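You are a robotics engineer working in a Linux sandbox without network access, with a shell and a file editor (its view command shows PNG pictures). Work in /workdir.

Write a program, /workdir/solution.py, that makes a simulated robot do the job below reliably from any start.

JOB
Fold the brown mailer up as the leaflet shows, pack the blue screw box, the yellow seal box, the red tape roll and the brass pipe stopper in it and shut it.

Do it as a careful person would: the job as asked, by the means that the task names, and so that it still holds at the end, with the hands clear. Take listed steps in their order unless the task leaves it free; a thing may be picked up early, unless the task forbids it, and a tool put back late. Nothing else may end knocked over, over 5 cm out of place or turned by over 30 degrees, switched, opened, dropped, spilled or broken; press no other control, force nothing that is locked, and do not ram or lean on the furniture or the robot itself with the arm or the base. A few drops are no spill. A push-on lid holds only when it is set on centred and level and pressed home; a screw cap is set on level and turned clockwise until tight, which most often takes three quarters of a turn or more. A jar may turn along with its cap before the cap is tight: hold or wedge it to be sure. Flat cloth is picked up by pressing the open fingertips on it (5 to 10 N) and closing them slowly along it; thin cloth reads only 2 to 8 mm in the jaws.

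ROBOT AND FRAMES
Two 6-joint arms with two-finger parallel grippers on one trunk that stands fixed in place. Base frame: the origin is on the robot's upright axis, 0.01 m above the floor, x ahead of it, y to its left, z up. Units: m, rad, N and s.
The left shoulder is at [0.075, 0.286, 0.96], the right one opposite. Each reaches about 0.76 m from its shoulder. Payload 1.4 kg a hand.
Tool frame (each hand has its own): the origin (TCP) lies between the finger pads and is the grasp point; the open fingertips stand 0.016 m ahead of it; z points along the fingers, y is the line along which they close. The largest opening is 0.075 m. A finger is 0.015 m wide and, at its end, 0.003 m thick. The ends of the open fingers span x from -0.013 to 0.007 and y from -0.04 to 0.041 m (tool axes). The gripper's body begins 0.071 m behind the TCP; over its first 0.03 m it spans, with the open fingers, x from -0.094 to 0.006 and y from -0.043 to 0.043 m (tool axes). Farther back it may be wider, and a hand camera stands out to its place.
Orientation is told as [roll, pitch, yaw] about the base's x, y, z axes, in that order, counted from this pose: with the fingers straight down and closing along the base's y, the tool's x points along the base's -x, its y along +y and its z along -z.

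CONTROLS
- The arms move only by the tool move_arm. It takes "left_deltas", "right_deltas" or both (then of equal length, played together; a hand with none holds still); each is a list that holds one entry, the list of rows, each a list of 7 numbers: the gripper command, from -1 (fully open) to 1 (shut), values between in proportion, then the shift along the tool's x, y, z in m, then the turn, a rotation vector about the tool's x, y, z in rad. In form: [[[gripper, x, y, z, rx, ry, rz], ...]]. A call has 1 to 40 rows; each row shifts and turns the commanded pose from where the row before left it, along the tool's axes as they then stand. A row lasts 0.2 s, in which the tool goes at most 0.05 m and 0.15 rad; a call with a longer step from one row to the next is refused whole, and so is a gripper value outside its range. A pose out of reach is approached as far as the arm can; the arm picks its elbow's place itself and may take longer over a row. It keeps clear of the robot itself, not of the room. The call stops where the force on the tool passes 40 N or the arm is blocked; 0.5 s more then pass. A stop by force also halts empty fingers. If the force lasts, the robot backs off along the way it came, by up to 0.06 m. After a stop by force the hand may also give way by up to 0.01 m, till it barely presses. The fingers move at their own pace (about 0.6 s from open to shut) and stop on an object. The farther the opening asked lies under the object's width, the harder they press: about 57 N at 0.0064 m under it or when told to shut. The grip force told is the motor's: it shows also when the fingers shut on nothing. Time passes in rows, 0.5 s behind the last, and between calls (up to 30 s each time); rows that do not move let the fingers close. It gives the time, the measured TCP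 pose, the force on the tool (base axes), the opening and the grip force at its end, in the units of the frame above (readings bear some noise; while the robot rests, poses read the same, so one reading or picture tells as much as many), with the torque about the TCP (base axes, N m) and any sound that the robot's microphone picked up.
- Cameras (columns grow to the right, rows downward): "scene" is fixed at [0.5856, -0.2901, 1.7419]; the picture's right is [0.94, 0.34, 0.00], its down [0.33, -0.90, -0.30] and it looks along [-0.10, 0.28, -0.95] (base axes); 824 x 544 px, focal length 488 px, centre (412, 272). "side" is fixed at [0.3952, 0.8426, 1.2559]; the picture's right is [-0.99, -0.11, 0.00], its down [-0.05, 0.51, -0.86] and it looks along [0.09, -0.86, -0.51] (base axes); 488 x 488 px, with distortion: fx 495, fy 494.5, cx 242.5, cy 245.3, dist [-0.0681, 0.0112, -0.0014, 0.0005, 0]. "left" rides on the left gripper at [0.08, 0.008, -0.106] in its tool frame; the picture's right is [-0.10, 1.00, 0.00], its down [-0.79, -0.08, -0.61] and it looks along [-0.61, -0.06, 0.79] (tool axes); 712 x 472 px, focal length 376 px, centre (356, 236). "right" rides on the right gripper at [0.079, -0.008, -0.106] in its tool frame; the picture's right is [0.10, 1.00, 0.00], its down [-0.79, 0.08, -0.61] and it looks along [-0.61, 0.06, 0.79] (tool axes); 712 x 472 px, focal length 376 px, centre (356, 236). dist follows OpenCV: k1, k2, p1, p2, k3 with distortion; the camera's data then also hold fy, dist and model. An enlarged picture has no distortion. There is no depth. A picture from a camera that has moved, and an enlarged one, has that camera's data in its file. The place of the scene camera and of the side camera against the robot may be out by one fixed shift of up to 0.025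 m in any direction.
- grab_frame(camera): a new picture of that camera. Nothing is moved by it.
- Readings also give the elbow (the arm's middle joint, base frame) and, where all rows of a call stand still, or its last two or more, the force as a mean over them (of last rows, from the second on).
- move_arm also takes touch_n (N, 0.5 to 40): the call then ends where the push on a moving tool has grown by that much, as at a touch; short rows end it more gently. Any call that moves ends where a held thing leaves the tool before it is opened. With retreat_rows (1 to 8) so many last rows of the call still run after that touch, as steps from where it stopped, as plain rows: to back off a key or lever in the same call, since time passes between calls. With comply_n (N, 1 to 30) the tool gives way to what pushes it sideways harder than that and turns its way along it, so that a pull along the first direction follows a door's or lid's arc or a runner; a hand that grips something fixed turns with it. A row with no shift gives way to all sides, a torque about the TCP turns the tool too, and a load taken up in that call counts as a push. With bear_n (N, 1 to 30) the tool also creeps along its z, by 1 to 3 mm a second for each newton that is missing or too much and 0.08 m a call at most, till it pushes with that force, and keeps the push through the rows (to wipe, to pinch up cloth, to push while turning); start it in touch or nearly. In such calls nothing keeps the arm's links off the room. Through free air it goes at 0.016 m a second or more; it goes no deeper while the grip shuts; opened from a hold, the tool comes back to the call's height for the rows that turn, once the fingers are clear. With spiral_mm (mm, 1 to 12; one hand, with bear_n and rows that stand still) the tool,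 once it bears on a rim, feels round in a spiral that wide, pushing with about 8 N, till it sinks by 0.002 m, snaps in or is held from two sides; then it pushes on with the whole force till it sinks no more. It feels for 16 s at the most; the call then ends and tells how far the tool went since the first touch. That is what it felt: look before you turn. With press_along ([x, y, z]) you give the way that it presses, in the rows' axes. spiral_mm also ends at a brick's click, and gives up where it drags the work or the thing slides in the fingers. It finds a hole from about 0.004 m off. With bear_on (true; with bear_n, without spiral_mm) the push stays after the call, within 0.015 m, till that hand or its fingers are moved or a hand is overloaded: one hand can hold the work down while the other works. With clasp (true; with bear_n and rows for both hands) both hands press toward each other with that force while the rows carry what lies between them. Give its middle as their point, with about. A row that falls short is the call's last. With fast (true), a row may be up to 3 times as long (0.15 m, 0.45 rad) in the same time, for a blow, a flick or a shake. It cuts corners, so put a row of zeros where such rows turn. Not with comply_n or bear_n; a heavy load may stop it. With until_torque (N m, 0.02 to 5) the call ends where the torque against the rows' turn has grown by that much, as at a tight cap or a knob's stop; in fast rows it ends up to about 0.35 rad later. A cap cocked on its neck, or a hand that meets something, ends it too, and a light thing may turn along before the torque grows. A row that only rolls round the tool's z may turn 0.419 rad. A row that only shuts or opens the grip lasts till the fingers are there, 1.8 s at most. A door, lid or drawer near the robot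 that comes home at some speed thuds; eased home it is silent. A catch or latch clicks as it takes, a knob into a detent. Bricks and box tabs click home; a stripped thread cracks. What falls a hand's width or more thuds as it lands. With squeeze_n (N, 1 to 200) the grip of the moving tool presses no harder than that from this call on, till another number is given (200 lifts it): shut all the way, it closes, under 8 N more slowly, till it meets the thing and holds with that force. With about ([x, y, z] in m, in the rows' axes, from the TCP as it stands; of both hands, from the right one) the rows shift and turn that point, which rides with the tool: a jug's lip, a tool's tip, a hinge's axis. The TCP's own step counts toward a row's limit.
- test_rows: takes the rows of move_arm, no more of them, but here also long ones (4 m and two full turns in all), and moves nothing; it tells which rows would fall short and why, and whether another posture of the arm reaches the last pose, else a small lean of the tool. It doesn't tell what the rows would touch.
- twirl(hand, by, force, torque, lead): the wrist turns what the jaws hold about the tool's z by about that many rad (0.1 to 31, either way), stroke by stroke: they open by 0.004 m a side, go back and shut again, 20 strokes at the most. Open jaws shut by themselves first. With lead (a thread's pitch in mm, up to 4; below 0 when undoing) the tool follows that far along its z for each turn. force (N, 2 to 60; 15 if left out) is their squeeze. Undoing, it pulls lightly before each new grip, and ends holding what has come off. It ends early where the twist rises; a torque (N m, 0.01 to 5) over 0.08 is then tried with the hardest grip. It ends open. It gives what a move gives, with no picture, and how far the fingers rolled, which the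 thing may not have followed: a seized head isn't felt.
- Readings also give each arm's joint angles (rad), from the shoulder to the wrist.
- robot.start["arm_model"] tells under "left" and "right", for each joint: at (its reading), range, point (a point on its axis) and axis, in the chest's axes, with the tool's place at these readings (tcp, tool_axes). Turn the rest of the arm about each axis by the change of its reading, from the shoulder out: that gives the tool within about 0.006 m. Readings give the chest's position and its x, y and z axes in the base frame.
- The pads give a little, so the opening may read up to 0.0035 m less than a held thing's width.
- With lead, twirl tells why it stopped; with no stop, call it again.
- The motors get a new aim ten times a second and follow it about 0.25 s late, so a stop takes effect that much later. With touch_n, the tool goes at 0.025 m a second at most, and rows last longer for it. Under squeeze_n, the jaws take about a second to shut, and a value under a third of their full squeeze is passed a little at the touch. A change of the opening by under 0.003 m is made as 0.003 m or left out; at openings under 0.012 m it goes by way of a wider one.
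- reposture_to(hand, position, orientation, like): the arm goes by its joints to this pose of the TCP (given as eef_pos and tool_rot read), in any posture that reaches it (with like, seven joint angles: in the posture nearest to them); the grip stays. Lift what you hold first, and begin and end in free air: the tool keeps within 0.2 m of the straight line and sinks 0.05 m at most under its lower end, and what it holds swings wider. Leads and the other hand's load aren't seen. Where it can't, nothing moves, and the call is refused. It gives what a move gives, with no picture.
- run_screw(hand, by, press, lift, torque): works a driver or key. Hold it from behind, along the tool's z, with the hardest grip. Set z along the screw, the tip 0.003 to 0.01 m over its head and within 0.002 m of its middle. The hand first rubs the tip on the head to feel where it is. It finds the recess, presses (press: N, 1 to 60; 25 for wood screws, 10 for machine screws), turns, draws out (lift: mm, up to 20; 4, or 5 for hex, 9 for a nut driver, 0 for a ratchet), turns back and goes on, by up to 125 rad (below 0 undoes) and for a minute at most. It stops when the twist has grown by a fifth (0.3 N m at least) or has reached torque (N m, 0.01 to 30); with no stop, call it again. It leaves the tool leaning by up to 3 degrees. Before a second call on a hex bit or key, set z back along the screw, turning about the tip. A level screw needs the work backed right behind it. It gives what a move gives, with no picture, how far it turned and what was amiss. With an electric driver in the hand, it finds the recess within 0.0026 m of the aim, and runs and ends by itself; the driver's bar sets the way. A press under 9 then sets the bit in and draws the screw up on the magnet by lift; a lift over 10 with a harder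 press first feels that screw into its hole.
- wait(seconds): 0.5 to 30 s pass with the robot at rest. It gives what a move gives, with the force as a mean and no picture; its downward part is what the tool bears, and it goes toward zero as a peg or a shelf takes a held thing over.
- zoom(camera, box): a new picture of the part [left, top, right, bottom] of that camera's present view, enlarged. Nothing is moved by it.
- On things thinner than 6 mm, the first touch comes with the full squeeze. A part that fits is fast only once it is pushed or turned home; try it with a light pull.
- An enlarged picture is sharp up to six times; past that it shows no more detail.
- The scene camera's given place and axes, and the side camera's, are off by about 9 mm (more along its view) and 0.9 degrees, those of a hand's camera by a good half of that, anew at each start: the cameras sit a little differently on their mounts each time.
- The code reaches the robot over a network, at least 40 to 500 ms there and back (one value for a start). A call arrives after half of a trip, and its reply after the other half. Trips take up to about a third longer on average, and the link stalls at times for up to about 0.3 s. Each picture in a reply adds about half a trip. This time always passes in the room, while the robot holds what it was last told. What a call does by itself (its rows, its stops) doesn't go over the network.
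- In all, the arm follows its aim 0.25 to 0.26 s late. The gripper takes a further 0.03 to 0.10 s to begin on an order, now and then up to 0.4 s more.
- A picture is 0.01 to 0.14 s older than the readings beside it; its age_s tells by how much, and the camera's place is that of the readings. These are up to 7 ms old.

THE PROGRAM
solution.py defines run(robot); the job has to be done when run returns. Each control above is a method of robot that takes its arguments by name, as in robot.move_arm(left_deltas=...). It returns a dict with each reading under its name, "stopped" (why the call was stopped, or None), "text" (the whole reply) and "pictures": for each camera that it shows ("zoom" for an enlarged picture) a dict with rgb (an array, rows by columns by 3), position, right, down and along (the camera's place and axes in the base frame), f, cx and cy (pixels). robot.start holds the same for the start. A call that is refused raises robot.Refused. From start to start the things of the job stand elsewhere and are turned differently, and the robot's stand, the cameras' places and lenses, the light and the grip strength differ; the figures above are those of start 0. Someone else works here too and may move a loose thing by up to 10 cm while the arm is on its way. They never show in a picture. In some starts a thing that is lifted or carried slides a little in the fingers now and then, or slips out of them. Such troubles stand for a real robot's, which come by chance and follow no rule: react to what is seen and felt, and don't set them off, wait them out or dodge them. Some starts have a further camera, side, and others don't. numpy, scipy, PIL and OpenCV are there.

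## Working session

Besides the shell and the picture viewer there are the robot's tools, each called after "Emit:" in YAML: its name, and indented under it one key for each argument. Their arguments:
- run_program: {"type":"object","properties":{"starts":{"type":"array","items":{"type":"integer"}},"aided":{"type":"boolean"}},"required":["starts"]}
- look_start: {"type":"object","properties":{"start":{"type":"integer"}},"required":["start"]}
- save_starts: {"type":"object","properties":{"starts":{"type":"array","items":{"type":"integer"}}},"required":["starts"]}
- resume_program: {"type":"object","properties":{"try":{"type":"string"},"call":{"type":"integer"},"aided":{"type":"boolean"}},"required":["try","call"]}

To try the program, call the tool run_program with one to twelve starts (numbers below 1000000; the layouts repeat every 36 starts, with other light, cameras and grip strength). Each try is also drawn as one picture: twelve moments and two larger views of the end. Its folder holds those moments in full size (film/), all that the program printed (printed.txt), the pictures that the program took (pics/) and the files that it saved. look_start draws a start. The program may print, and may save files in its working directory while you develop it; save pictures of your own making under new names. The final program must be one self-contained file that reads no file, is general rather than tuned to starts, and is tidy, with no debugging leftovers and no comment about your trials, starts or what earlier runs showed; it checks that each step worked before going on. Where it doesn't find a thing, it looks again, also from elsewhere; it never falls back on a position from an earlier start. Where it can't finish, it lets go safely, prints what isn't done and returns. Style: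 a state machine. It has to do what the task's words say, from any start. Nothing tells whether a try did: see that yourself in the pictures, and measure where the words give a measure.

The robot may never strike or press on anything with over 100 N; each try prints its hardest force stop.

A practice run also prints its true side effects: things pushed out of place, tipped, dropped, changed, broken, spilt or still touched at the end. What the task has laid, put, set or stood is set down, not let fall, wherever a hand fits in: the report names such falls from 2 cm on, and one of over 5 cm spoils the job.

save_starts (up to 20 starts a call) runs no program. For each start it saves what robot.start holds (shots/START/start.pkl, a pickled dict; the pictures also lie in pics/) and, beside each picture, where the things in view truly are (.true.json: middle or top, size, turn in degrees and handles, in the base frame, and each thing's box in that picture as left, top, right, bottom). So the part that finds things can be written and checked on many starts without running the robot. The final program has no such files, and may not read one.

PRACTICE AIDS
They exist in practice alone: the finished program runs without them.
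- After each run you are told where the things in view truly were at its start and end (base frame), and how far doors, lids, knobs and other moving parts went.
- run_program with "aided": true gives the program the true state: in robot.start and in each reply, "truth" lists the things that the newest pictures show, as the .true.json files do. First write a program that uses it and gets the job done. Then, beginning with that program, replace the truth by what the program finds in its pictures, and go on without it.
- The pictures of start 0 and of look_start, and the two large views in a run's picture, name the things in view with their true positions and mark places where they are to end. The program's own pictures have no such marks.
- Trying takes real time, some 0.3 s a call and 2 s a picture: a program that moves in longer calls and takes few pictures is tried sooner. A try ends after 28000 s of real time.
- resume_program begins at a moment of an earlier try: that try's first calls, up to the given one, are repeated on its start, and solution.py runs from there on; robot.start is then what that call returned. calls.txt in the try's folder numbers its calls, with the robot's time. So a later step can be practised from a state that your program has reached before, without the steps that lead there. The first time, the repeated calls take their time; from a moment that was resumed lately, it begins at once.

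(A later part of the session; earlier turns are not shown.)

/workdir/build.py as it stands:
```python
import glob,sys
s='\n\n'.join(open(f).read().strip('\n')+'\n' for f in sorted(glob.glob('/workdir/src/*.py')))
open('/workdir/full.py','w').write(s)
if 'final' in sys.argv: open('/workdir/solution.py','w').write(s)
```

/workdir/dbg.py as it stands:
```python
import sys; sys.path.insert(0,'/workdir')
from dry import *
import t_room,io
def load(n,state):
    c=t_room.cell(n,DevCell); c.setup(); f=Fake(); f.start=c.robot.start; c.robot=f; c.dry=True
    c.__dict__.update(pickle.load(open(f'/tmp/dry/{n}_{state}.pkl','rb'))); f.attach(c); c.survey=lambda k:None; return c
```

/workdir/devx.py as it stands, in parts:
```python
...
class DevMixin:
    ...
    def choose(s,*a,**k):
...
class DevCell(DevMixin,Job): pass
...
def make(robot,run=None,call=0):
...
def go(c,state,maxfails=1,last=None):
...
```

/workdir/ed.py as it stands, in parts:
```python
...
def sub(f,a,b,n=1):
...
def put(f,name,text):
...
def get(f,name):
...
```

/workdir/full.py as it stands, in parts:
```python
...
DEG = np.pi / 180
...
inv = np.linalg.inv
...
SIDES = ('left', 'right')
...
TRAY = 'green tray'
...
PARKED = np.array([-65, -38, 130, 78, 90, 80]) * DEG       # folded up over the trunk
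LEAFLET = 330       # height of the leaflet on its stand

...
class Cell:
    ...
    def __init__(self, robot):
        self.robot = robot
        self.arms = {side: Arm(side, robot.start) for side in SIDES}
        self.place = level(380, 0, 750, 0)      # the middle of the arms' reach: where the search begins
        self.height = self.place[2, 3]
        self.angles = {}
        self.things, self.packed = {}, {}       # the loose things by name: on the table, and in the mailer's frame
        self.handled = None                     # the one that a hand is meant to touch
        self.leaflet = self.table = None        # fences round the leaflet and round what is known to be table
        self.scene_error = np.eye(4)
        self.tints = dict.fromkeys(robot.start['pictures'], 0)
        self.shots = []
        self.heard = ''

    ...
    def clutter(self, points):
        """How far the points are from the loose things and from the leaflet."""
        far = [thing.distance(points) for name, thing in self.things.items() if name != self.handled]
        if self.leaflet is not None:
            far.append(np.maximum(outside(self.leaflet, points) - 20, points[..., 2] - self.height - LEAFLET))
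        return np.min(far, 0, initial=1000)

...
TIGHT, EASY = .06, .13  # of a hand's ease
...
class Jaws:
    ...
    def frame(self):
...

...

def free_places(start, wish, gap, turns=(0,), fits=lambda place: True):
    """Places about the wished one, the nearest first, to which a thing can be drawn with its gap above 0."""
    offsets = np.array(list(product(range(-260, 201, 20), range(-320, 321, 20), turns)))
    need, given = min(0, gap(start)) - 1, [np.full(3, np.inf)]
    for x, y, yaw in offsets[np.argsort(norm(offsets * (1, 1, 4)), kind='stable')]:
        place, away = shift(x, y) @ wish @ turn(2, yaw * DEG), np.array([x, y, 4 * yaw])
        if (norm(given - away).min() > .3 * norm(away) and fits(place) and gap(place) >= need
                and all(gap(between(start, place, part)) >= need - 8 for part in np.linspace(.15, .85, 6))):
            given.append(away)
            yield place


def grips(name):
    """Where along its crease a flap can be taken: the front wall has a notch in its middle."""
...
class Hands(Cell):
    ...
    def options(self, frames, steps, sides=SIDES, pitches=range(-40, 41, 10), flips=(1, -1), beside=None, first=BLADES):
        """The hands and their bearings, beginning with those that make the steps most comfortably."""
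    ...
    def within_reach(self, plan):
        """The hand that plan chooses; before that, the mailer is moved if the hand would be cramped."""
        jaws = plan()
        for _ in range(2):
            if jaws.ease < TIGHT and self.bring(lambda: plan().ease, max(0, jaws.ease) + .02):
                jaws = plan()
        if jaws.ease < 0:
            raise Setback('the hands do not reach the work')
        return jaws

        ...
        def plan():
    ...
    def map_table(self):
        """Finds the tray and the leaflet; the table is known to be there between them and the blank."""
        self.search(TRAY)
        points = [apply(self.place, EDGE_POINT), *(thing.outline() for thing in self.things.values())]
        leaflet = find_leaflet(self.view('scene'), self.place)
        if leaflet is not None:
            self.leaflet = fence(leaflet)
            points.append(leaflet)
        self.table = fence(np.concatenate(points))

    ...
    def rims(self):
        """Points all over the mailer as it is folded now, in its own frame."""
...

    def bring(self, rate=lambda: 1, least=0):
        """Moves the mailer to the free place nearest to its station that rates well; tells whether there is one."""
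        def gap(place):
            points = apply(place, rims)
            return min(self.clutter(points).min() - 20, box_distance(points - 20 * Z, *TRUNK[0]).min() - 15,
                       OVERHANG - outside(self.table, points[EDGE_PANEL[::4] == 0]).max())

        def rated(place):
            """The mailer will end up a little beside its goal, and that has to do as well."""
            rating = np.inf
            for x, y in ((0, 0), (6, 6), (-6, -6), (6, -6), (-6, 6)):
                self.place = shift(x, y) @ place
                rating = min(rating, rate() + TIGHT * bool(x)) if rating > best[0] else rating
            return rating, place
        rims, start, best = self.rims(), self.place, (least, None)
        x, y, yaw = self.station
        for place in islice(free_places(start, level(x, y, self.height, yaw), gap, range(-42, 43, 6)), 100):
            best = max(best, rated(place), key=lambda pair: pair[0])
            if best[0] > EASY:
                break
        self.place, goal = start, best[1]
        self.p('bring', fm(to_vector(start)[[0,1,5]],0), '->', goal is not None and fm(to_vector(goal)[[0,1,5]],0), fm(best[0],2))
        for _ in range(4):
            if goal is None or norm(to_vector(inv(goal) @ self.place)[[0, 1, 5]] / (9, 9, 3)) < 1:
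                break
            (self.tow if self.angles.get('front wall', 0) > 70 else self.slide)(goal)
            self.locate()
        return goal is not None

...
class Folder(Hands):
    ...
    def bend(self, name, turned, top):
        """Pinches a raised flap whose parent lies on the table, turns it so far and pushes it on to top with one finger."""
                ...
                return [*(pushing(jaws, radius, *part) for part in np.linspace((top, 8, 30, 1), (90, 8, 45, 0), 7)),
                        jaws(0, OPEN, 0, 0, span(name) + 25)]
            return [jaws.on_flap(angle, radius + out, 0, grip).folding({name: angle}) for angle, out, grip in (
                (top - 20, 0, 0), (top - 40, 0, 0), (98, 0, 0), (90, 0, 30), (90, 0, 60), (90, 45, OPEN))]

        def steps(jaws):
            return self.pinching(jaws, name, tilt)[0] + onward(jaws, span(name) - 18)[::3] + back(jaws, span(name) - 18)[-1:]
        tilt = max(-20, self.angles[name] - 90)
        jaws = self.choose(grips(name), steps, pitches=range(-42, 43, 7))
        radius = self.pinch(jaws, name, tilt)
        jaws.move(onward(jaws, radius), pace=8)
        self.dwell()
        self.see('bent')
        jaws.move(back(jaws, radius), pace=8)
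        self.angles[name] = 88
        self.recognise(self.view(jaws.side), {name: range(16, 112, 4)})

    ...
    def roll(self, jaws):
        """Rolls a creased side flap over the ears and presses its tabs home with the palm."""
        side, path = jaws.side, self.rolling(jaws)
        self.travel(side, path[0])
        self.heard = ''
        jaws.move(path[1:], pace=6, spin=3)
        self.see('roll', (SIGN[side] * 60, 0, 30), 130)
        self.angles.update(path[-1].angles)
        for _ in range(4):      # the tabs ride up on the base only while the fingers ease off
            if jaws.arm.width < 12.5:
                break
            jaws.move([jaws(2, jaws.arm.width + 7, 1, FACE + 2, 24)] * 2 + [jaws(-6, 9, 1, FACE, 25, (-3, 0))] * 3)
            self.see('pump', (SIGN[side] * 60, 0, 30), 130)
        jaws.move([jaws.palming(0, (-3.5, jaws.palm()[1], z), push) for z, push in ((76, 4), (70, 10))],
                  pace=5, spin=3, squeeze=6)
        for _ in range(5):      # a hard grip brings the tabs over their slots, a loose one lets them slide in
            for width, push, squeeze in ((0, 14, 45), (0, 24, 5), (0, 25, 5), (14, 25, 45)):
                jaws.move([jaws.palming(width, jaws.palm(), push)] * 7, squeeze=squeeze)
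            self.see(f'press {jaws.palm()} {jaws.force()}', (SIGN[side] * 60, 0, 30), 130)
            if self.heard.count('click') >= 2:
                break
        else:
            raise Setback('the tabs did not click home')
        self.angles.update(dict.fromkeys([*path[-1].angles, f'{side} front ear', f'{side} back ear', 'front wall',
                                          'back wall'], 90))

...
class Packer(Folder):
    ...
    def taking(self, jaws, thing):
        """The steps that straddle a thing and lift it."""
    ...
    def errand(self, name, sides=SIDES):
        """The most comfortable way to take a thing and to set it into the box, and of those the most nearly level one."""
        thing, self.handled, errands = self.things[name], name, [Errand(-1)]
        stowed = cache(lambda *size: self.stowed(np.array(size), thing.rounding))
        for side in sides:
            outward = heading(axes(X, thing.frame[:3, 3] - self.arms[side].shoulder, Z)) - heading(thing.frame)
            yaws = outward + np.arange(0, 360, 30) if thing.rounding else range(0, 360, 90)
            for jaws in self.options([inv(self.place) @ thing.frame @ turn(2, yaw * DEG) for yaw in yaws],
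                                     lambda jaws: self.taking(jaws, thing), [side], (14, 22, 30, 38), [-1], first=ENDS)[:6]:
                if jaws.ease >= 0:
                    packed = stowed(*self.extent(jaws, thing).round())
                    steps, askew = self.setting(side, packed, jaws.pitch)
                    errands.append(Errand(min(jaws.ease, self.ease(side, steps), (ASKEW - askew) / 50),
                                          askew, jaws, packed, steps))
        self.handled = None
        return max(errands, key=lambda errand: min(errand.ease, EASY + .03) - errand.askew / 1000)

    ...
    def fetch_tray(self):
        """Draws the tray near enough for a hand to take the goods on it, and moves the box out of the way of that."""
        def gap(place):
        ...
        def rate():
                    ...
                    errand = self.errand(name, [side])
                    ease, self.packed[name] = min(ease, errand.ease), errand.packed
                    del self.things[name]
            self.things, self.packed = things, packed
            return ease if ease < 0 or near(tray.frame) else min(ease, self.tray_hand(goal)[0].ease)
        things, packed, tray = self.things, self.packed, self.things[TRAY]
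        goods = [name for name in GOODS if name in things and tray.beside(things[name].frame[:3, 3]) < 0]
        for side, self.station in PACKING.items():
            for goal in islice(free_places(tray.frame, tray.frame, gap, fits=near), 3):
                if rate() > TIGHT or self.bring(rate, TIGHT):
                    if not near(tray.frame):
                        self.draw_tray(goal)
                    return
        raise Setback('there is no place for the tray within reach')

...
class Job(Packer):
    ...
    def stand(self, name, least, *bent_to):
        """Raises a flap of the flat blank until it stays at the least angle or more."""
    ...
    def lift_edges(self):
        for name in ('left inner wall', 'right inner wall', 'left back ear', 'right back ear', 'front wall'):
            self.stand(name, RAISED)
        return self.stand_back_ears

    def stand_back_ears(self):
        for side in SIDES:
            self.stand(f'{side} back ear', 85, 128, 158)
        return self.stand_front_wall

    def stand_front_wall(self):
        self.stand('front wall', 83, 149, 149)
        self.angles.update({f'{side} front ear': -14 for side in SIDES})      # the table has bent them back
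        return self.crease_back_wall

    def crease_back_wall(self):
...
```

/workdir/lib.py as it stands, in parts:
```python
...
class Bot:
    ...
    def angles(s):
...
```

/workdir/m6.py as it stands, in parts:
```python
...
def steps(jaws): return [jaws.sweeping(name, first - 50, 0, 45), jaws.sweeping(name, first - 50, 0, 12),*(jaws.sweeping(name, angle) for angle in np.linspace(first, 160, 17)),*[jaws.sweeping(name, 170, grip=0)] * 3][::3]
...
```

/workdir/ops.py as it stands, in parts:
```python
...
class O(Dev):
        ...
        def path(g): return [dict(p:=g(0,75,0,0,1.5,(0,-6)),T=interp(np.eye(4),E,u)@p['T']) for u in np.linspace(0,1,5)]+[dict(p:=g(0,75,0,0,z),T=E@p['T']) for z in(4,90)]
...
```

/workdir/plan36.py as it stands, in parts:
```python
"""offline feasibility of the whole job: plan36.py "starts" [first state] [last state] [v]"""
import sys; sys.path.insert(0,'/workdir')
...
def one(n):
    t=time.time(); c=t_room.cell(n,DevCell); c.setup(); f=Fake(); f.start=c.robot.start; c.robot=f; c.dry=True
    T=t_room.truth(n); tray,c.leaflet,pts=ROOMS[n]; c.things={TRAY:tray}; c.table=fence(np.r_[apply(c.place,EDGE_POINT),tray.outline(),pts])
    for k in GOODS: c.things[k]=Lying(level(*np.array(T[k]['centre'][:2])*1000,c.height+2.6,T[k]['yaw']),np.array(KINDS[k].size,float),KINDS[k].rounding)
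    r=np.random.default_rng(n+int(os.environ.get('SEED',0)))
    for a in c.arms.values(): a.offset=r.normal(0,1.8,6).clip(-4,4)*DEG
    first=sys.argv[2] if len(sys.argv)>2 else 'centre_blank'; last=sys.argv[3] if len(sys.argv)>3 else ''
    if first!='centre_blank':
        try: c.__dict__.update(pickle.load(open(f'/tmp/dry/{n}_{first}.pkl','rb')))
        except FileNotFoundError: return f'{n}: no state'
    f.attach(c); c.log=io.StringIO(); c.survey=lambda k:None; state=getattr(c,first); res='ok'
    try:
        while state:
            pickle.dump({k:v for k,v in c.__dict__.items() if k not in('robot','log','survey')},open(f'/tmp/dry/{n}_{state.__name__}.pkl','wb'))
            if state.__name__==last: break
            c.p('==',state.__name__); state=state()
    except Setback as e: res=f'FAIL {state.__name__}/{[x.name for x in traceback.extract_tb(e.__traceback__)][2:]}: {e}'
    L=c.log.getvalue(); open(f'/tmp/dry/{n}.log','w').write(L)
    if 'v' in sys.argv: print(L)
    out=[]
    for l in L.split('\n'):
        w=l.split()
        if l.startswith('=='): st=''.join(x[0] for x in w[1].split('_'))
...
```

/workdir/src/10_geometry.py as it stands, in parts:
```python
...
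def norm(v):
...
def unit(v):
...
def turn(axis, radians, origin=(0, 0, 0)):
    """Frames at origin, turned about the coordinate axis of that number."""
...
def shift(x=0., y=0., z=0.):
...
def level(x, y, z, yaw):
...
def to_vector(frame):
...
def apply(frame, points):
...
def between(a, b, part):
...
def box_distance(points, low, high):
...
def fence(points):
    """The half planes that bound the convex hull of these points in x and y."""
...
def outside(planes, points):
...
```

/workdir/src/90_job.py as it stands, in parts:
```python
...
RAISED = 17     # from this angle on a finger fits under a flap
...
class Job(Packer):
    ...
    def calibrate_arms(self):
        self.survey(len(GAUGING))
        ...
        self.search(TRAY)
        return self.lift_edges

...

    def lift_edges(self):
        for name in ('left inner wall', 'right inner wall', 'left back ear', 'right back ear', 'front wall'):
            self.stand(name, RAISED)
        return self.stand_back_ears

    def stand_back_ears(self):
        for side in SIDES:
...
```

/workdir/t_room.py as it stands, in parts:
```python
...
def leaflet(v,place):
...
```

```bash
cd /workdir && python3 - <<'E'
from ed import *
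sub('50','''LEAFLET = 330       # height of the leaflet on its stand''','''LEAFLET = 290       # height of the leaflet, which leans back on its stand''')
sub('50','''            far.append(np.maximum(outside(self.leaflet, points) - 20, points[..., 2] - self.height - LEAFLET))''','''            high = points[..., 2:] - self.height
            far.append(np.maximum(outside(self.leaflet, points - high * self.lean) - 20, high[..., 0] - LEAFLET))''')
sub('50','''        self.scene_error = np.eye(4)
''','''        self.lean = np.zeros(3)                 # of the leaflet
        self.scene_error = np.eye(4)
''')
sub('60','''            self.leaflet = fence(leaflet)
''','''            self.leaflet, self.lean = fence(leaflet), unit(leaflet.mean(0) - self.place[:3, 3]) / 2
''')
s=open('plan36.py').read().replace("c.things={TRAY:tray};","c.things={TRAY:tray}; c.lean=unit(pts.mean(0)-c.place[:3,3])/2;"); open('plan36.py','w').write(s)
E
python3 build.py; (OMP_NUM_THREADS=1 python3 plan36.py "[*range(14,36),*range(14)]" > /tmp/p36.txt 2>&1 &) ; sleep 575; ./p36
```

```text
14: ok 41s cb:385,110,-50 le:405,110,-56 cbw:405,90,-44 tfe:425,100,-84 T547,-177,ri T627,-197,ri frw:370,50,-80 sb:360,50,-98
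15: ok 81s cb:345,90,-56 sfw:385,50,-20 cbw:345,90,-38 tfe:425,100,-84 T589,-199,ri T649,-199,ri frw:370,50,-80 sb:360,50,-98
16: FAIL bring_tray/['fetch_tray']: there is no place for the tray within reach 27s cb:365,90,-50 tfe:425,100,-84 X
17: ok 18s cb:365,110,-50 tfe:425,100,-84 T564,-156,ri T724,-176,ri sb:360,50,-98
18: ok 75s cb:345,130,-56 sfw:385,170,-62 cbw:385,170,-38 tfe:385,120,-90 T530,-138,ri T570,-138,ri frw:370,50,-80 sb:360,50,-98
19: ok 113s cb:345,110,-56 sfw:325,170,-8 cbw:325,110,-44 tfe:425,100,-84 X bt:375,280,-45 T485,48,ri T645,-52,ri frw:370,70,-80 sb:360,70,-98
20: ok 204s cb:365,90,-50 tfe:425,100,-84 X bt:395,260,-45 T483,-19,ri T623,-159,ri frw:370,50,-80 sb:360,50,-98
21: ok 19s cb:365,90,-50 tfe:425,100,-84 T549,-140,ri T689,-200,ri sb:360,50,-98
22: ok 134s cb:345,150,-56 sfw:425,110,-38 tfe:425,160,-84 bt:355,110,-96 T515,-140,ri T615,-160,ri frw:370,50,-80 sb:360,50,-98
23: ok 133s cb:365,130,-50 sfw:365,110,-26 tfe:405,140,-84 X bt:375,220,-51 T513,25,ri T633,-95,ri frw:370,50,-80 sb:360,50,-98
24: ok 59s cb:365,110,-50 cbw:345,90,-38 tfe:425,100,-84 bt:335,260,-45 T540,124,ri T680,64,ri frw:390,90,-80 sb:380,90,-98
25: ok 40s cb:345,90,-50 sbe:365,70,-56 cbw:325,110,-38 tfe:425,100,-84 T539,-176,ri T599,-176,ri sb:360,50,-98
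26: ok 73s cb:325,110,-50 le:325,110,-56 sfw:365,110,-14 cbw:325,110,-44 tfe:405,100,-84 X bt:375,220,-45 T470,18,ri T650,-82,ri frw:370,50,-80 sb:360,50,-98
27: ok 71s cb:405,70,-50 le:405,70,-44 tfe:425,80,-84 X sb:360,50,-98
```

```bash
cd /workdir && sleep 560; ./p36 15
```

```text
28: FAIL stand_front_wall/bend: the hands do not reach the work 58s cb:325,110,-50 le:345,110,-56 X
29: ok 57s cb:345,70,-56 sfw:405,50,-68 cbw:385,30,-56 tfe:425,100,-84 T573,-167,ri T653,-187,ri frw:370,50,-80 sb:360,50,-98
30: ok 131s cb:305,130,-56 le:325,150,-62 sfw:325,170,-14 sfw:365,150,-8 cbw:325,170,-20 tfe:345,160,-90 tfe:365,80,-84 lrw:405,120,-96 bt:355,90,-108 T505,-79,ri T585,-79,ri frw:370,50,-80 sb:360,50,-98
31: ok 21s cb:385,110,-50 tfe:405,100,-84 T548,-171,ri T608,-191,ri sb:360,50,-98
32: ok 115s cb:305,110,-50 le:305,150,-62 sfw:305,290,-8 sfw:365,270,-8 tfe:325,220,-84 tfe:385,100,-84 bt:375,280,-45 T532,76,l T612,16,l frw:390,70,-80 sb:380,70,-98
33: ok 51s cb:345,110,-50 sfw:385,70,-32 tfe:425,100,-84 T545,-259,ri T585,-259,ri frw:370,50,-80 sb:360,50,-98
34: ok 18s cb:365,110,-50 tfe:405,100,-84 T527,-159,ri T607,-179,ri sb:360,50,-98
35: ok 81s cb:325,130,-50 le:325,150,-56 sfw:365,230,-8 tfe:345,140,-84 tfe:405,100,-84 X bt:335,260,-45 T494,64,ri T654,24,ri frw:410,70,-80 sb:380,70,-98
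0: ok 177s cb:385,90,-50 tfe:425,100,-84 X bt:395,260,-45 T477,-21,ri T637,-181,ri frw:370,50,-80 sb:360,50,-98
1: FAIL stand_front_wall/bend: the hands do not reach the work 76s cb:285,70,-44 le:285,50,-74 le:285,70,-44 sbe:285,50,-74 X
2: ok 39s cb:385,110,-50 cbw:405,110,-44 tfe:425,100,-84 bt:375,110,-96 T536,-99,ri T696,-199,ri frw:370,50,-80 sb:360,50,-98
3: ok 121s cb:365,90,-50 le:345,110,-50 sfw:385,70,-62 cbw:365,70,-44 tfe:405,100,-84 X bt:375,280,-45 T489,5,ri T609,-75,ri frw:370,50,-80 sb:360,50,-98
4: ok 87s cb:325,150,-44 le:345,190,-50 sfw:325,150,-8 cbw:345,250,-26 tfe:385,140,-84 bt:335,260,-39 T526,103,l T666,83,l frw:370,150,-74 sb:340,170,-98
5: FAIL crease_back_wall/raise_back: the hands do not reach the work 64s cb:305,50,-56 le:285,50,-68 le:285,70,-38 sfw:345,70,-8 X
6: ok 41s cb:325,150,-50 le:345,170,-56 sfw:385,150,-32 tfe:385,200,-84 tfe:405,100,-84 T573,-151,ri T593,-131,ri frw:370,50,-80 sb:360,50,-98
```

```bash
cd /workdir; pgrep -f plan36 | wc -l; ./p36 30
```

```text
0
7: ok 57s cb:345,110,-50 sfw:365,110,-32 tfe:405,120,-90 bt:355,130,-96 T478,-48,ri T638,-108,ri frw:370,50,-80 sb:360,50,-98
8: ok 97s cb:365,110,-50 sfw:405,90,-14 cbw:345,110,-38 tfe:405,100,-84 lrw:425,120,-84 T549,-180,ri T589,-180,ri frw:370,50,-80 sb:360,50,-98
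9: ok 79s cb:345,110,-50 sfw:365,110,-14 cbw:325,110,-44 tfe:405,120,-84 bt:375,90,-96 T507,-97,ri T587,-117,ri frw:370,50,-80 sb:360,50,-98
10: ok 156s cb:345,70,-56 sfw:385,130,-74 cbw:305,130,-56 tfe:405,100,-84 X bt:395,240,-33 T520,30,ri T640,-50,ri frw:370,50,-80 sb:360,50,-98
11: ok 75s cb:365,110,-50 tfe:425,100,-84 bt:355,110,-108 T530,-105,ri T650,-145,ri frw:370,50,-80 sb:360,50,-98
12: ok 20s cb:365,110,-50 tfe:425,100,-84 T513,-155,ri T633,-175,ri sb:360,50,-98
13: ok 80s cb:345,130,-50 sfw:385,170,-62 cbw:325,110,-44 tfe:405,100,-84 X bt:415,260,-39 T471,27,ri T651,-53,ri frw:370,50,-80 sb:360,50,-98
```

```bash
cd /workdir; OMP_NUM_THREADS=1 python3 maps.py stand_front_wall crease_back_wall "range(265,416,30)" "range(-20,221,40)" "range(-92,17,18)" 2; cat > m7.py <<'E'
from dbg import *
c=load(33,'stand_front_wall'); c.things={}; c.leaflet=None
for a in c.arms.values(): a.offset=np.zeros(6)
def ch(frames,steps,**k):
    for p in ((285,60,-50),(325,110,-50),(345,110,-50),(305,60,-74)):
        c.place=level(*p[:2],c.height,p[2])
        for side in SIDES:
            for j in c.options(frames,steps,sides=[side],**k)[:1]: print(p,side,j.flip,j.pitch,fm(j.local[0,3],0),why(c,side,steps(j))[:62])
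    raise SystemExit
c.choose=ch; c.bend('front wall',149,149)
E
python3 m7.py
```

```text
rows x [265, 295, 325, 355, 385, 415] | groups yaw [-92, -74, -56, -38, -20, -2, 16] | cols y [-20, 20, 60, 100, 140, 180, 220]
bend front wall
   ....... ....... ....... ....... ...10.. .....00 .......
   ....... ....... ....... ....... ..01..1 ...1111 ......0
   ....... ....... ....... ....110 ..00001 0322477 3320011
   ....... ....... 0000000 1111111 3333555 0885699 7731245
   ....... 44333.. 3333333 4444444 8887777 0466799 9735566
   ....... 3330... 9999953 5776999 7668996 .377889 9313778
(285, 60, -50) left -1 -7 30 lee 0.00(J4+@5) trunk -11 oth -11 clut 958 card -5:rbe/25@5 q 
(285, 60, -50) right -1 -42 -55 lee -0.63(J4+@5) trunk -31 oth -31 clut 958 card -29:rbe/59@5 
(325, 110, -50) left -1 7 55 lee 0.13(J4+@5) trunk -4 oth -4 clut 958 card -7:rbe/19@5 q 36
(325, 110, -50) right 1 -42 -55 lee -0.64(J4+@5) trunk -30 oth -30 clut 958 card 1:rfe/53@4 q 
(345, 110, -50) left -1 7 55 lee -0.00(J4+@5) trunk 15 oth 15 clut 958 card -7:rbe/19@5 q 3
(345, 110, -50) right -1 -42 -55 lee -0.65(J4+@5) trunk 17 oth 17 clut 958 card -13:fw/41@4 q 3
(305, 60, -74) left -1 21 55 lee 0.12(J4+@5) trunk -36 oth -36 clut 958 card -1:rbe/43@5 q 
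(305, 60, -74) right -1 -42 30 lee -0.06(J4+@5) trunk -23 oth -23 clut 958 card -18:T/56@5 q 
```

```bash
cd /workdir && cp -r src /tmp/src_bak && python3 - <<'E'
from ed import *
sub('90',"self.stand('front wall', 83, 149, 149)","self.stand('front wall', 83, 130, 152)")
sub('70',"jaws = self.choose(grips(name), steps, pitches=range(-42, 43, 7))","jaws = self.choose(grips(name), steps, self.presser, pitches=range(-42, 43, 7))")
E
python3 build.py; OMP_NUM_THREADS=1 python3 maps.py stand_front_wall crease_back_wall "range(265,416,30)" "range(-20,221,40)" "range(-92,17,18)" 2; cp /tmp/src_bak/* src/; python3 - <<'E'
from ed import *
sub('90',"return self.stand_back_ears","return self.stand_front_wall_")
sub('90',"        return self.stand_front_wall\n","        return self.crease_back_wall_\n")
sub('90',"        return self.crease_back_wall\n","        return self.stand_back_ears\n")
sub('90',"front_wall_\n","front_wall\n"); sub('90',"back_wall_\n","back_wall\n")
import shutil; shutil.copy('/tmp/dry/33_stand_back_ears.pkl','/tmp/dry/33_stand_front_wall.pkl')
E
python3 build.py; OMP_NUM_THREADS=1 python3 maps.py stand_front_wall crease_back_wall "range(265,416,30)" "range(-20,221,40)" "range(-92,17,18)" 2; cp /tmp/src_bak/* src/; python3 build.py
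```

```text
rows x [265, 295, 325, 355, 385, 415] | groups yaw [-92, -74, -56, -38, -20, -2, 16] | cols y [-20, 20, 60, 100, 140, 180, 220]
bend front wall
   ....... ....... ....... ....... ....... ....... .......
   ....... ....... ....... ....... ....... ....... .......
   ....... ....... ....... ....... ....... ....... .......
   ....... 2221... ....... ....... ....... ....... .......
   335432. ....... ....... ....... 0...... ....... ..20...
   99997.. 66586.5 ....... ....... ....... 044.... 05564..
rows x [265, 295, 325, 355, 385, 415] | groups yaw [-92, -74, -56, -38, -20, -2, 16] | cols y [-20, 20, 60, 100, 140, 180, 220]
bend front wall
   ....... ....... ....... ....... ...1333 ..14688 ...0336
   ....... ....... ....... ...21.. ..24586 .258799 0.02478
   ....... ....... ....... .234322 0366799 0768889 6526677
   ....... ....... 1111110 3688665 6779897 0866699 7736898
   ....... 44333.. 6666665 9887968 8987777 0466799 8737766
   ....... 7630... 9997963 8777796 7668996 .878889 9873788
bend left back ear
   5769999 .144788 ..12345 1111111 ....... ....... .......
   7887999 0356899 ..12445 0122222 ....... ....... .......
   6676999 1566799 0124477 ..02223 ....... ....... .......
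   3999799 0288869 5146876 2002345 4433222 ....... .......
   1977989 .167997 1214687 8713577 441.134 .000000 .......
   .199796 .129769 10.1669 9510447 31..025 4766422 1122223
bend right back ear
   6436779 9854677 8987666 9999566 9933366 7777777 4443445
   8719998 8891898 6793676 9997366 911..36 8777655 8777886
   6517877 9620577 9991546 6941.56 1.....4 6666311 9766656
   92.1999 991.187 9871315 611..16 ....... 6531... 9676775
   81.1576 931..19 991...1 1.....3 ....... ....... 9987661
   1...198 91....1 711.... ....... ....... ....... 797651.
```

```bash
cd /workdir && python3 - <<'E'
from ed import *
put('90','lift_edges','''
    def lift_edges(self):
        for name in ('left inner wall', 'right inner wall', 'left back ear', 'right back ear', 'front wall'):
            self.stand(name, RAISED)
        return self.stand_flaps
''')
put('90','stand_back_ears','''
    def stand_flaps(self):
        """Close to the trunk, a standing right ear is in the way of the hand that bends the front wall."""
        self.stand('left back ear', 85, 128, 158)
        if self.place[0, 3] > 355:
            self.stand('right back ear', 85, 128, 158)
        self.stand('front wall', 83, 149, 149)
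        self.angles.update({f'{side} front ear': -14 for side in SIDES})      # the table has bent them back
        self.stand('right back ear', 85, 128, 158)
        return self.crease_back_wall
''')
put('90','stand_front_wall','')
sub('60','>= need - 8 for','>= need - 14 for')
E
python3 build.py; sed -n 42,62p src/90_job.py; OMP_NUM_THREADS=1 timeout 570 python3 plan36.py "[1,5,28,3,4,6,9,10,13,15,26,30,32,35]" centre_blank lock_right_wall > /tmp/p36.txt 2>&1; ./p36
```

```text
                self.bend(name, *bent_to)
        raise Setback(f'the {name} does not stay up')

    def lift_edges(self):
        for name in ('left inner wall', 'right inner wall', 'left back ear', 'right back ear', 'front wall'):
            self.stand(name, RAISED)
        return self.stand_flaps

    def stand_flaps(self):
        """Close to the trunk, a standing right ear is in the way of the hand that bends the front wall."""
        self.stand('left back ear', 85, 128, 158)
        if self.place[0, 3] > 355:
            self.stand('right back ear', 85, 128, 158)
        self.stand('front wall', 83, 149, 149)
        self.angles.update({f'{side} front ear': -14 for side in SIDES})      # the table has bent them back
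        self.stand('right back ear', 85, 128, 158)
        return self.crease_back_wall

    def crease_back_wall(self):
        self.locate()
        self.crease_back()
1: ok 46s cb:285,70,-44 le:285,50,-74 le:285,70,-44 sf:285,50,-74 sf:305,110,-20 sf:305,50,-50 cbw:305,70,-38 tfe:425,100,-84
5: FAIL crease_back_wall/raise_back: the hands do not reach the work 47s cb:305,50,-56 le:285,50,-68 le:285,70,-38 sf:325,90,-20 sf:265,10,-80 X
28: FAIL stand_flaps/choose: the hands cannot drag the blank 37s cb:345,110,-56 sf:265,370,-8
3: ok 26s cb:365,90,-50 le:345,110,-50 sf:345,70,-50 cbw:325,90,-38 tfe:405,120,-84
4: ok 20s cb:325,150,-44 le:345,190,-50 cbw:345,250,-26 tfe:425,120,-90
6: ok 30s cb:325,150,-50 le:345,170,-56 sf:345,150,-38 sf:345,150,-50 cbw:325,130,-44 tfe:405,100,-90
9: ok 41s cb:345,110,-50 sf:365,70,-38 sf:345,70,-50 cbw:325,110,-44 tfe:405,120,-84
10: ok 52s cb:345,70,-56 sf:285,150,-14 cbw:345,110,-38 tfe:425,100,-84
13: ok 35s cb:345,130,-50 sf:345,130,-44 sf:345,130,-56 cbw:325,110,-44 tfe:425,100,-84
15: ok 37s cb:345,90,-56 sf:365,50,-44 sf:345,70,-50 cbw:345,90,-38 tfe:425,100,-84
26: ok 43s cb:325,110,-50 le:325,110,-56 sf:345,110,-26 sf:325,110,-56 cbw:325,110,-44 tfe:425,100,-84
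30: ok 30s cb:305,130,-56 le:325,150,-62 sf:305,150,-26 sf:325,150,-50 cbw:305,110,-50 tfe:385,100,-90
32: ok 28s cb:305,110,-50 le:305,150,-62 sf:305,230,-26 tfe:405,100,-84
35: ok 34s cb:325,130,-50 le:325,150,-56 sf:325,150,-32 sf:325,130,-50 cbw:325,90,-44 tfe:405,100,-84
```

```bash
cd /workdir && cat > m8.py <<'E'
from dbg import *
c=load(int(sys.argv[1]),sys.argv[2]); rims=c.rims()
xs,ys,yaws=range(255,416,30),range(10,231,30),range(-68,5,12)
print(list(ys),list(yaws))
for x in xs:
    row=''
    for yaw in yaws:
        for y in ys:
            p=apply(level(x,y,c.height,yaw),rims); L=c.leaflet; c.leaflet=None; t=c.clutter(p).min()-20; c.leaflet=L; T=c.things; c.things={}; l=c.clutter(p).min()-20; c.things=T
            g=[t,l,box_distance(p-20*Z,*TRUNK[0]).min()-15,OVERHANG-outside(c.table,p[EDGE_PANEL[::4]==0]).max()]
            k='tlbe'[np.argmin(g)]; row+='+' if min(g)>=0 else k if min(g)>-12 else k.upper()
        row+=' '
    print(x,row)
E
python3 m8.py 5 crease_back_wall; python3 m8.py 28 stand_flaps
```

```text
[10, 40, 70, 100, 130, 160, 190, 220] [-68, -56, -44, -32, -20, -8, 4]
255 bbbbblLL BBBBBLLL BBBBBBLL BBBBBBBB BBBBBBBB BBBBBBBB bbbbbbbb 
285 TtlLLLLL tbbLLLLL TbbLLLLL TbbbbLLL bbbbbbbl bbbbbbbb bbbbbbbb 
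315 TLLLLLLL TtLLLLLL TLLLLLLL TlLLLLLL tbbblLLL ++++++lL +++++++l 
345 TLLLLLLL TLLLLLLL TLLLLLLL TLLLLLLL t+lLLLLL +++lLLLL +++++LLL 
375 TLLLLLLL LLLLLLLL LLLLLLLL LLLLLLLL TLLLLLLL +lLLLLLL +++lLLLL 
405 TLLLLLLL LLLLLLLL LLLLLLLL LLLLLLLL LLLLLLLL LLLLLLLL +lLLLLLL 
[10, 40, 70, 100, 130, 160, 190, 220] [-68, -56, -44, -32, -20, -8, 4]
255 EEEEEe++ EEEEe+++ EEEE++++ EEEE++++ EEEEe+++ EEEEE+++ EEEEEe++ 
285 EEEEe+++ EEEE++++ EEEe++++ EEEt++++ EEEE++++ EEEEe+++ EEEEE+++ 
315 EEET++++ EEE++++l EEetTt+l EETTtt+l EEEtTt++ EEETt+++ EEEE++++ 
345 EETTT+lL EETttTtL ETTTTTtL ETTTTTtL EETTTT+l EETTT+++ EEET++++ 
375 ETTTTTLL TTTTTTLL TTTTTTLL TTTTTTLL ETTTTTLL ETTTTt+l EETTT+++ 
405 TTTTTLLL TTTTTLLL TTTTTLLL TTTTTLLL TTTTTTLL ETTTTTLL ETTTTt+l 
```

```bash
cd /workdir && python3 - <<'E'
from ed import *
put('60','free_places','''
def first_leg(start, goal, gap):
    """Where a thing is first drawn to on a way to its goal that leaves it a gap, or None if there is no such way."""
    need = min(0, gap(start)) - 8
    for x, y in ((0, 0), (-30, 0), (0, 30), (0, -30), (-45, 35)):
        middle = shift(x, y) @ between(start, goal, .5)
        if all(gap(between(middle, end, part)) >= need for part, end in product((0, .25, .5, .75), (start, goal))):
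            return middle if x or y else goal
    return None


def free_places(start, wish, gap, turns=(0,), fits=lambda place: True):
    """Places about the wished one, the nearest first, to which a thing can be drawn with its gap above 0."""
    offsets = np.array(list(product(range(-260, 201, 20), range(-320, 321, 20), turns)))
    need, given = min(0, gap(start)) - 1, [np.full(3, np.inf)]
    for x, y, yaw in offsets[np.argsort(norm(offsets * (1, 1, 4), ), kind='stable')]:
        place, away = shift(x, y) @ wish @ turn(2, yaw * DEG), np.array([x, y, 4 * yaw])
        if (norm(given - away).min() > .25 * norm(away) and fits(place) and gap(place) >= need
                and first_leg(start, place, gap) is not None):
            given.append(away)
            yield place
'''.replace("4), )","4))"))
sub('60','''        for _ in range(4):
            if goal is None or norm(to_vector(inv(goal) @ self.place)[[0, 1, 5]] / (9, 9, 3)) < 1:
                break
            (self.tow if self.angles.get('front wall', 0) > 70 else self.slide)(goal)''','''        for _ in range(5):
            if goal is None or norm(to_vector(inv(goal) @ self.place)[[0, 1, 5]] / (9, 9, 3)) < 1:
                break
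            leg = first_leg(self.place, goal, gap)
            (self.tow if self.angles.get('front wall', 0) > 70 else self.slide)(goal if leg is None else leg)''')
sub('60','self.clutter(points).min() - 20,','self.clutter(points).min() - 17,')
sub('50','points - high * self.lean) - 20','points - high * self.lean) - 12')
E
python3 build.py; OMP_NUM_THREADS=1 timeout 570 python3 plan36.py "[5,28,1,9]" centre_blank lock_right_wall > /tmp/p36.txt 2>&1; ./p36; python3 - <<'E'
import re
s=open('/workdir/m4.py').read()
open('/workdir/m4.py','w').write('''from dbg import *
n=int(sys.argv[1]); c=load(n,'bring_tray')
print(to_vector(c.place), to_vector(c.things[TRAY].frame))
oe=DevCell.errand; oh=DevCell.tray_hand
def pk(c,name,sides):
    e=oe(c,name,sides)
    if e.ease<TIGHT:
        th=c.things[name]; c.handled=name; j=e.jaws; print('  ',name[:5],fm(th.frame[:2,3],0),f'{e.ease:.2f}',j and (j.pitch,why(c,j.side,c.taking(j,th))[:62],why(c,j.side,e.steps)[:62])); c.handled=None
    return e
def th(c,g):
    r=oh(c,g); print('   tray',fm(g[:2,3],0),f'{r[0].ease:.2f}',r[0].side,r[0].pitch,why(c,r[0].side,r[1])[:60]); return r
DevCell.errand=pk; DevCell.tray_hand=th
def br(c,rate,least):
    p=c.place
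    g=rate.__closure__[rate.__code__.co_freevars.index('goal')].cell_contents; print('goal',fm(g[:2,3],0))
    for d in ((0,0,0),(0,50,0)):
        x,y,yaw=np.add(c.station,d); c.place=level(x,y,c.height,yaw); print(' box',x,y,yaw,f'{rate():.2f}')
    c.place=p; return False
DevCell.bring=br
try: c.fetch_tray()
except Setback as e: print(e)
''')
E
python3 m4.py 16
```

```text
5: FAIL crease_back_wall/raise_back: the hands do not reach the work 59s cb:285,90,-44 le:285,70,-74 le:285,90,-44 sf:325,110,-20 sf:305,50,-56 X
28: ok 55s cb:325,110,-56 sf:345,190,-26 sf:325,190,-62 cbw:345,190,-26 tfe:405,80,-90
1: FAIL crease_back_wall/raise_back: the hands do not reach the work 63s cb:305,50,-50 le:305,50,-62 le:285,130,-32 sf:265,110,-68 sf:325,70,-26 sf:305,70,-62 X
9: ok 42s cb:345,110,-50 sf:345,110,-32 sf:325,130,-50 cbw:325,110,-44 tfe:405,120,-84
[425. 100. 745.   0.   0. -84.] [ 664.5  -46.6  743.6   -0.    -0.  -135.9]
goal 445 53
 box 375 90 -96 -0.88
 box 375 140 -96 -0.88
goal 485 53
 box 375 220 -45 -0.18
   yello 553 31 0.06 (22, 'lee 0.26(J1s@0o) trunk 72 oth 72 clut 1 card 51:row/53@1 q 64 ', 'lee 0.65(J3+@3) trunk 103 oth 103 clut 57 card 7:l/21@2 q 4 13')
   tray 485 53 0.46 right -30 lee 0.62(J1s@0o) trunk 69 oth 69 clut -2 card 56:row/21@8 q 
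 box 375 270 -45 0.06
goal 505 113
 box 375 220 -45 -0.46
 box 375 270 -45 -0.11
goal 425 93
 box 375 220 -45 -0.88
 box 375 270 -45 -0.52
there is no place for the tray within reach
```

```bash
cd /workdir && python3 - <<'E'
from ed import *
put('60','free_places','''
def free_places(start, wish, gap, count, spacing=.25, turns=(0,), fits=lambda place: True):
    """So many places about the wished one, the nearest first, to which a thing can be drawn with its gap above 0."""
    offsets = np.array(list(product(range(-260, 201, 10), range(-320, 321, 16), turns)))
    need, given = min(0, gap(start)) - 1, [np.full(3, np.inf)]
    for x, y, yaw in offsets[np.argsort(norm(offsets * (1, 1, 4)), kind='stable')]:
        place, away = shift(x, y) @ wish @ turn(2, yaw * DEG), np.array([x, y, 4 * yaw])
        if (norm(given - away).min() > 9 + spacing * norm(away) and fits(place) and gap(place) >= need
                and first_leg(start, place, gap) is not None):
            given.append(away)
            yield place
            if len(given) > count:
                return
''')
sub('60','''        x, y, yaw = self.station
        for place in islice(free_places(start, level(x, y, self.height, yaw), gap, range(-42, 43, 6)), 100):
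            best = max(best, rated(place), key=lambda pair: pair[0])
            if best[0] > EASY:
                break
''','''        wish = level(*self.station[:2], self.height, self.station[2])
        for spacing, count in ((.2, 80), (.05, 400 * keen)):
            for place in free_places(start, wish, gap, count, spacing, range(-42, 43, 6)) if best[0] < TIGHT else ():
                best = max(best, rated(place), key=lambda pair: pair[0])
                if best[0] > EASY:
                    break
''')
sub('60','def bring(self, rate=lambda: 1, least=0):','def bring(self, rate=lambda: 1, least=0, keen=True):')
sub('80','''islice(free_places(tray.frame, tray.frame, gap, fits=near), 3):
                if rate() > TIGHT or self.bring(rate, TIGHT):''','''free_places(tray.frame, tray.frame, gap, 3, fits=near):
                if rate() > TIGHT or self.bring(rate, TIGHT / 2, False):''')
sub('80','min(errand.ease, EASY + .03)','min(errand.ease, 2 * EASY)')
sub('60','''            if jaws.ease < TIGHT and self.bring(lambda: plan().ease, max(0, jaws.ease) + .02):
                jaws = plan()
''','''            if jaws.ease >= TIGHT or not self.bring(lambda: plan().ease, max(0, jaws.ease) + .02, jaws.ease < 0):
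                break
            jaws = plan()
''')
E
python3 build.py; OMP_NUM_THREADS=1 timeout 570 python3 plan36.py "[5,1,16,28]" > /tmp/p36.txt 2>&1; ./p36
```

```text
5: ok 78s cb:295,62,-50 le:295,62,-74 le:295,62,-50 sf:315,142,-20 sf:285,46,-68 cbw:315,62,-32 tfe:425,100,-84 frw:370,50,-80 sb:360,34,-98
1: ok 87s cb:295,78,-44 le:315,46,-62 le:305,126,-26 sf:285,94,-74 sf:325,78,-26 sf:305,62,-56 cbw:315,46,-44 tfe:425,100,-84 T537,-170,ri T577,-154,ri sb:360,50,-98
16: ok 48s cb:375,94,-56 tfe:425,100,-84 X bt:325,252,-39 T495,65,ri T665,-47,ri frw:380,82,-74 sb:390,82,-98
28: ok 68s cb:325,110,-56 sf:315,174,-32 tfe:425,116,-84 X bt:345,268,-51 T509,94,l T619,-34,l frw:380,82,-80 sb:380,82,-98
```

```bash
cd /workdir; cat > fr <<'E'
#!/bin/sh
cat > /workdir/solution.py <<F
import sys; sys.path.insert(0,'/workdir')
from devx import *
def run(robot):
    c=make(robot); ${2:-pass}
    go(c,'find_blank',${1:-3})
F
cd /workdir; python3 build.py
E
chmod +x fr; ./fr 3
```

```text
(no output)
```

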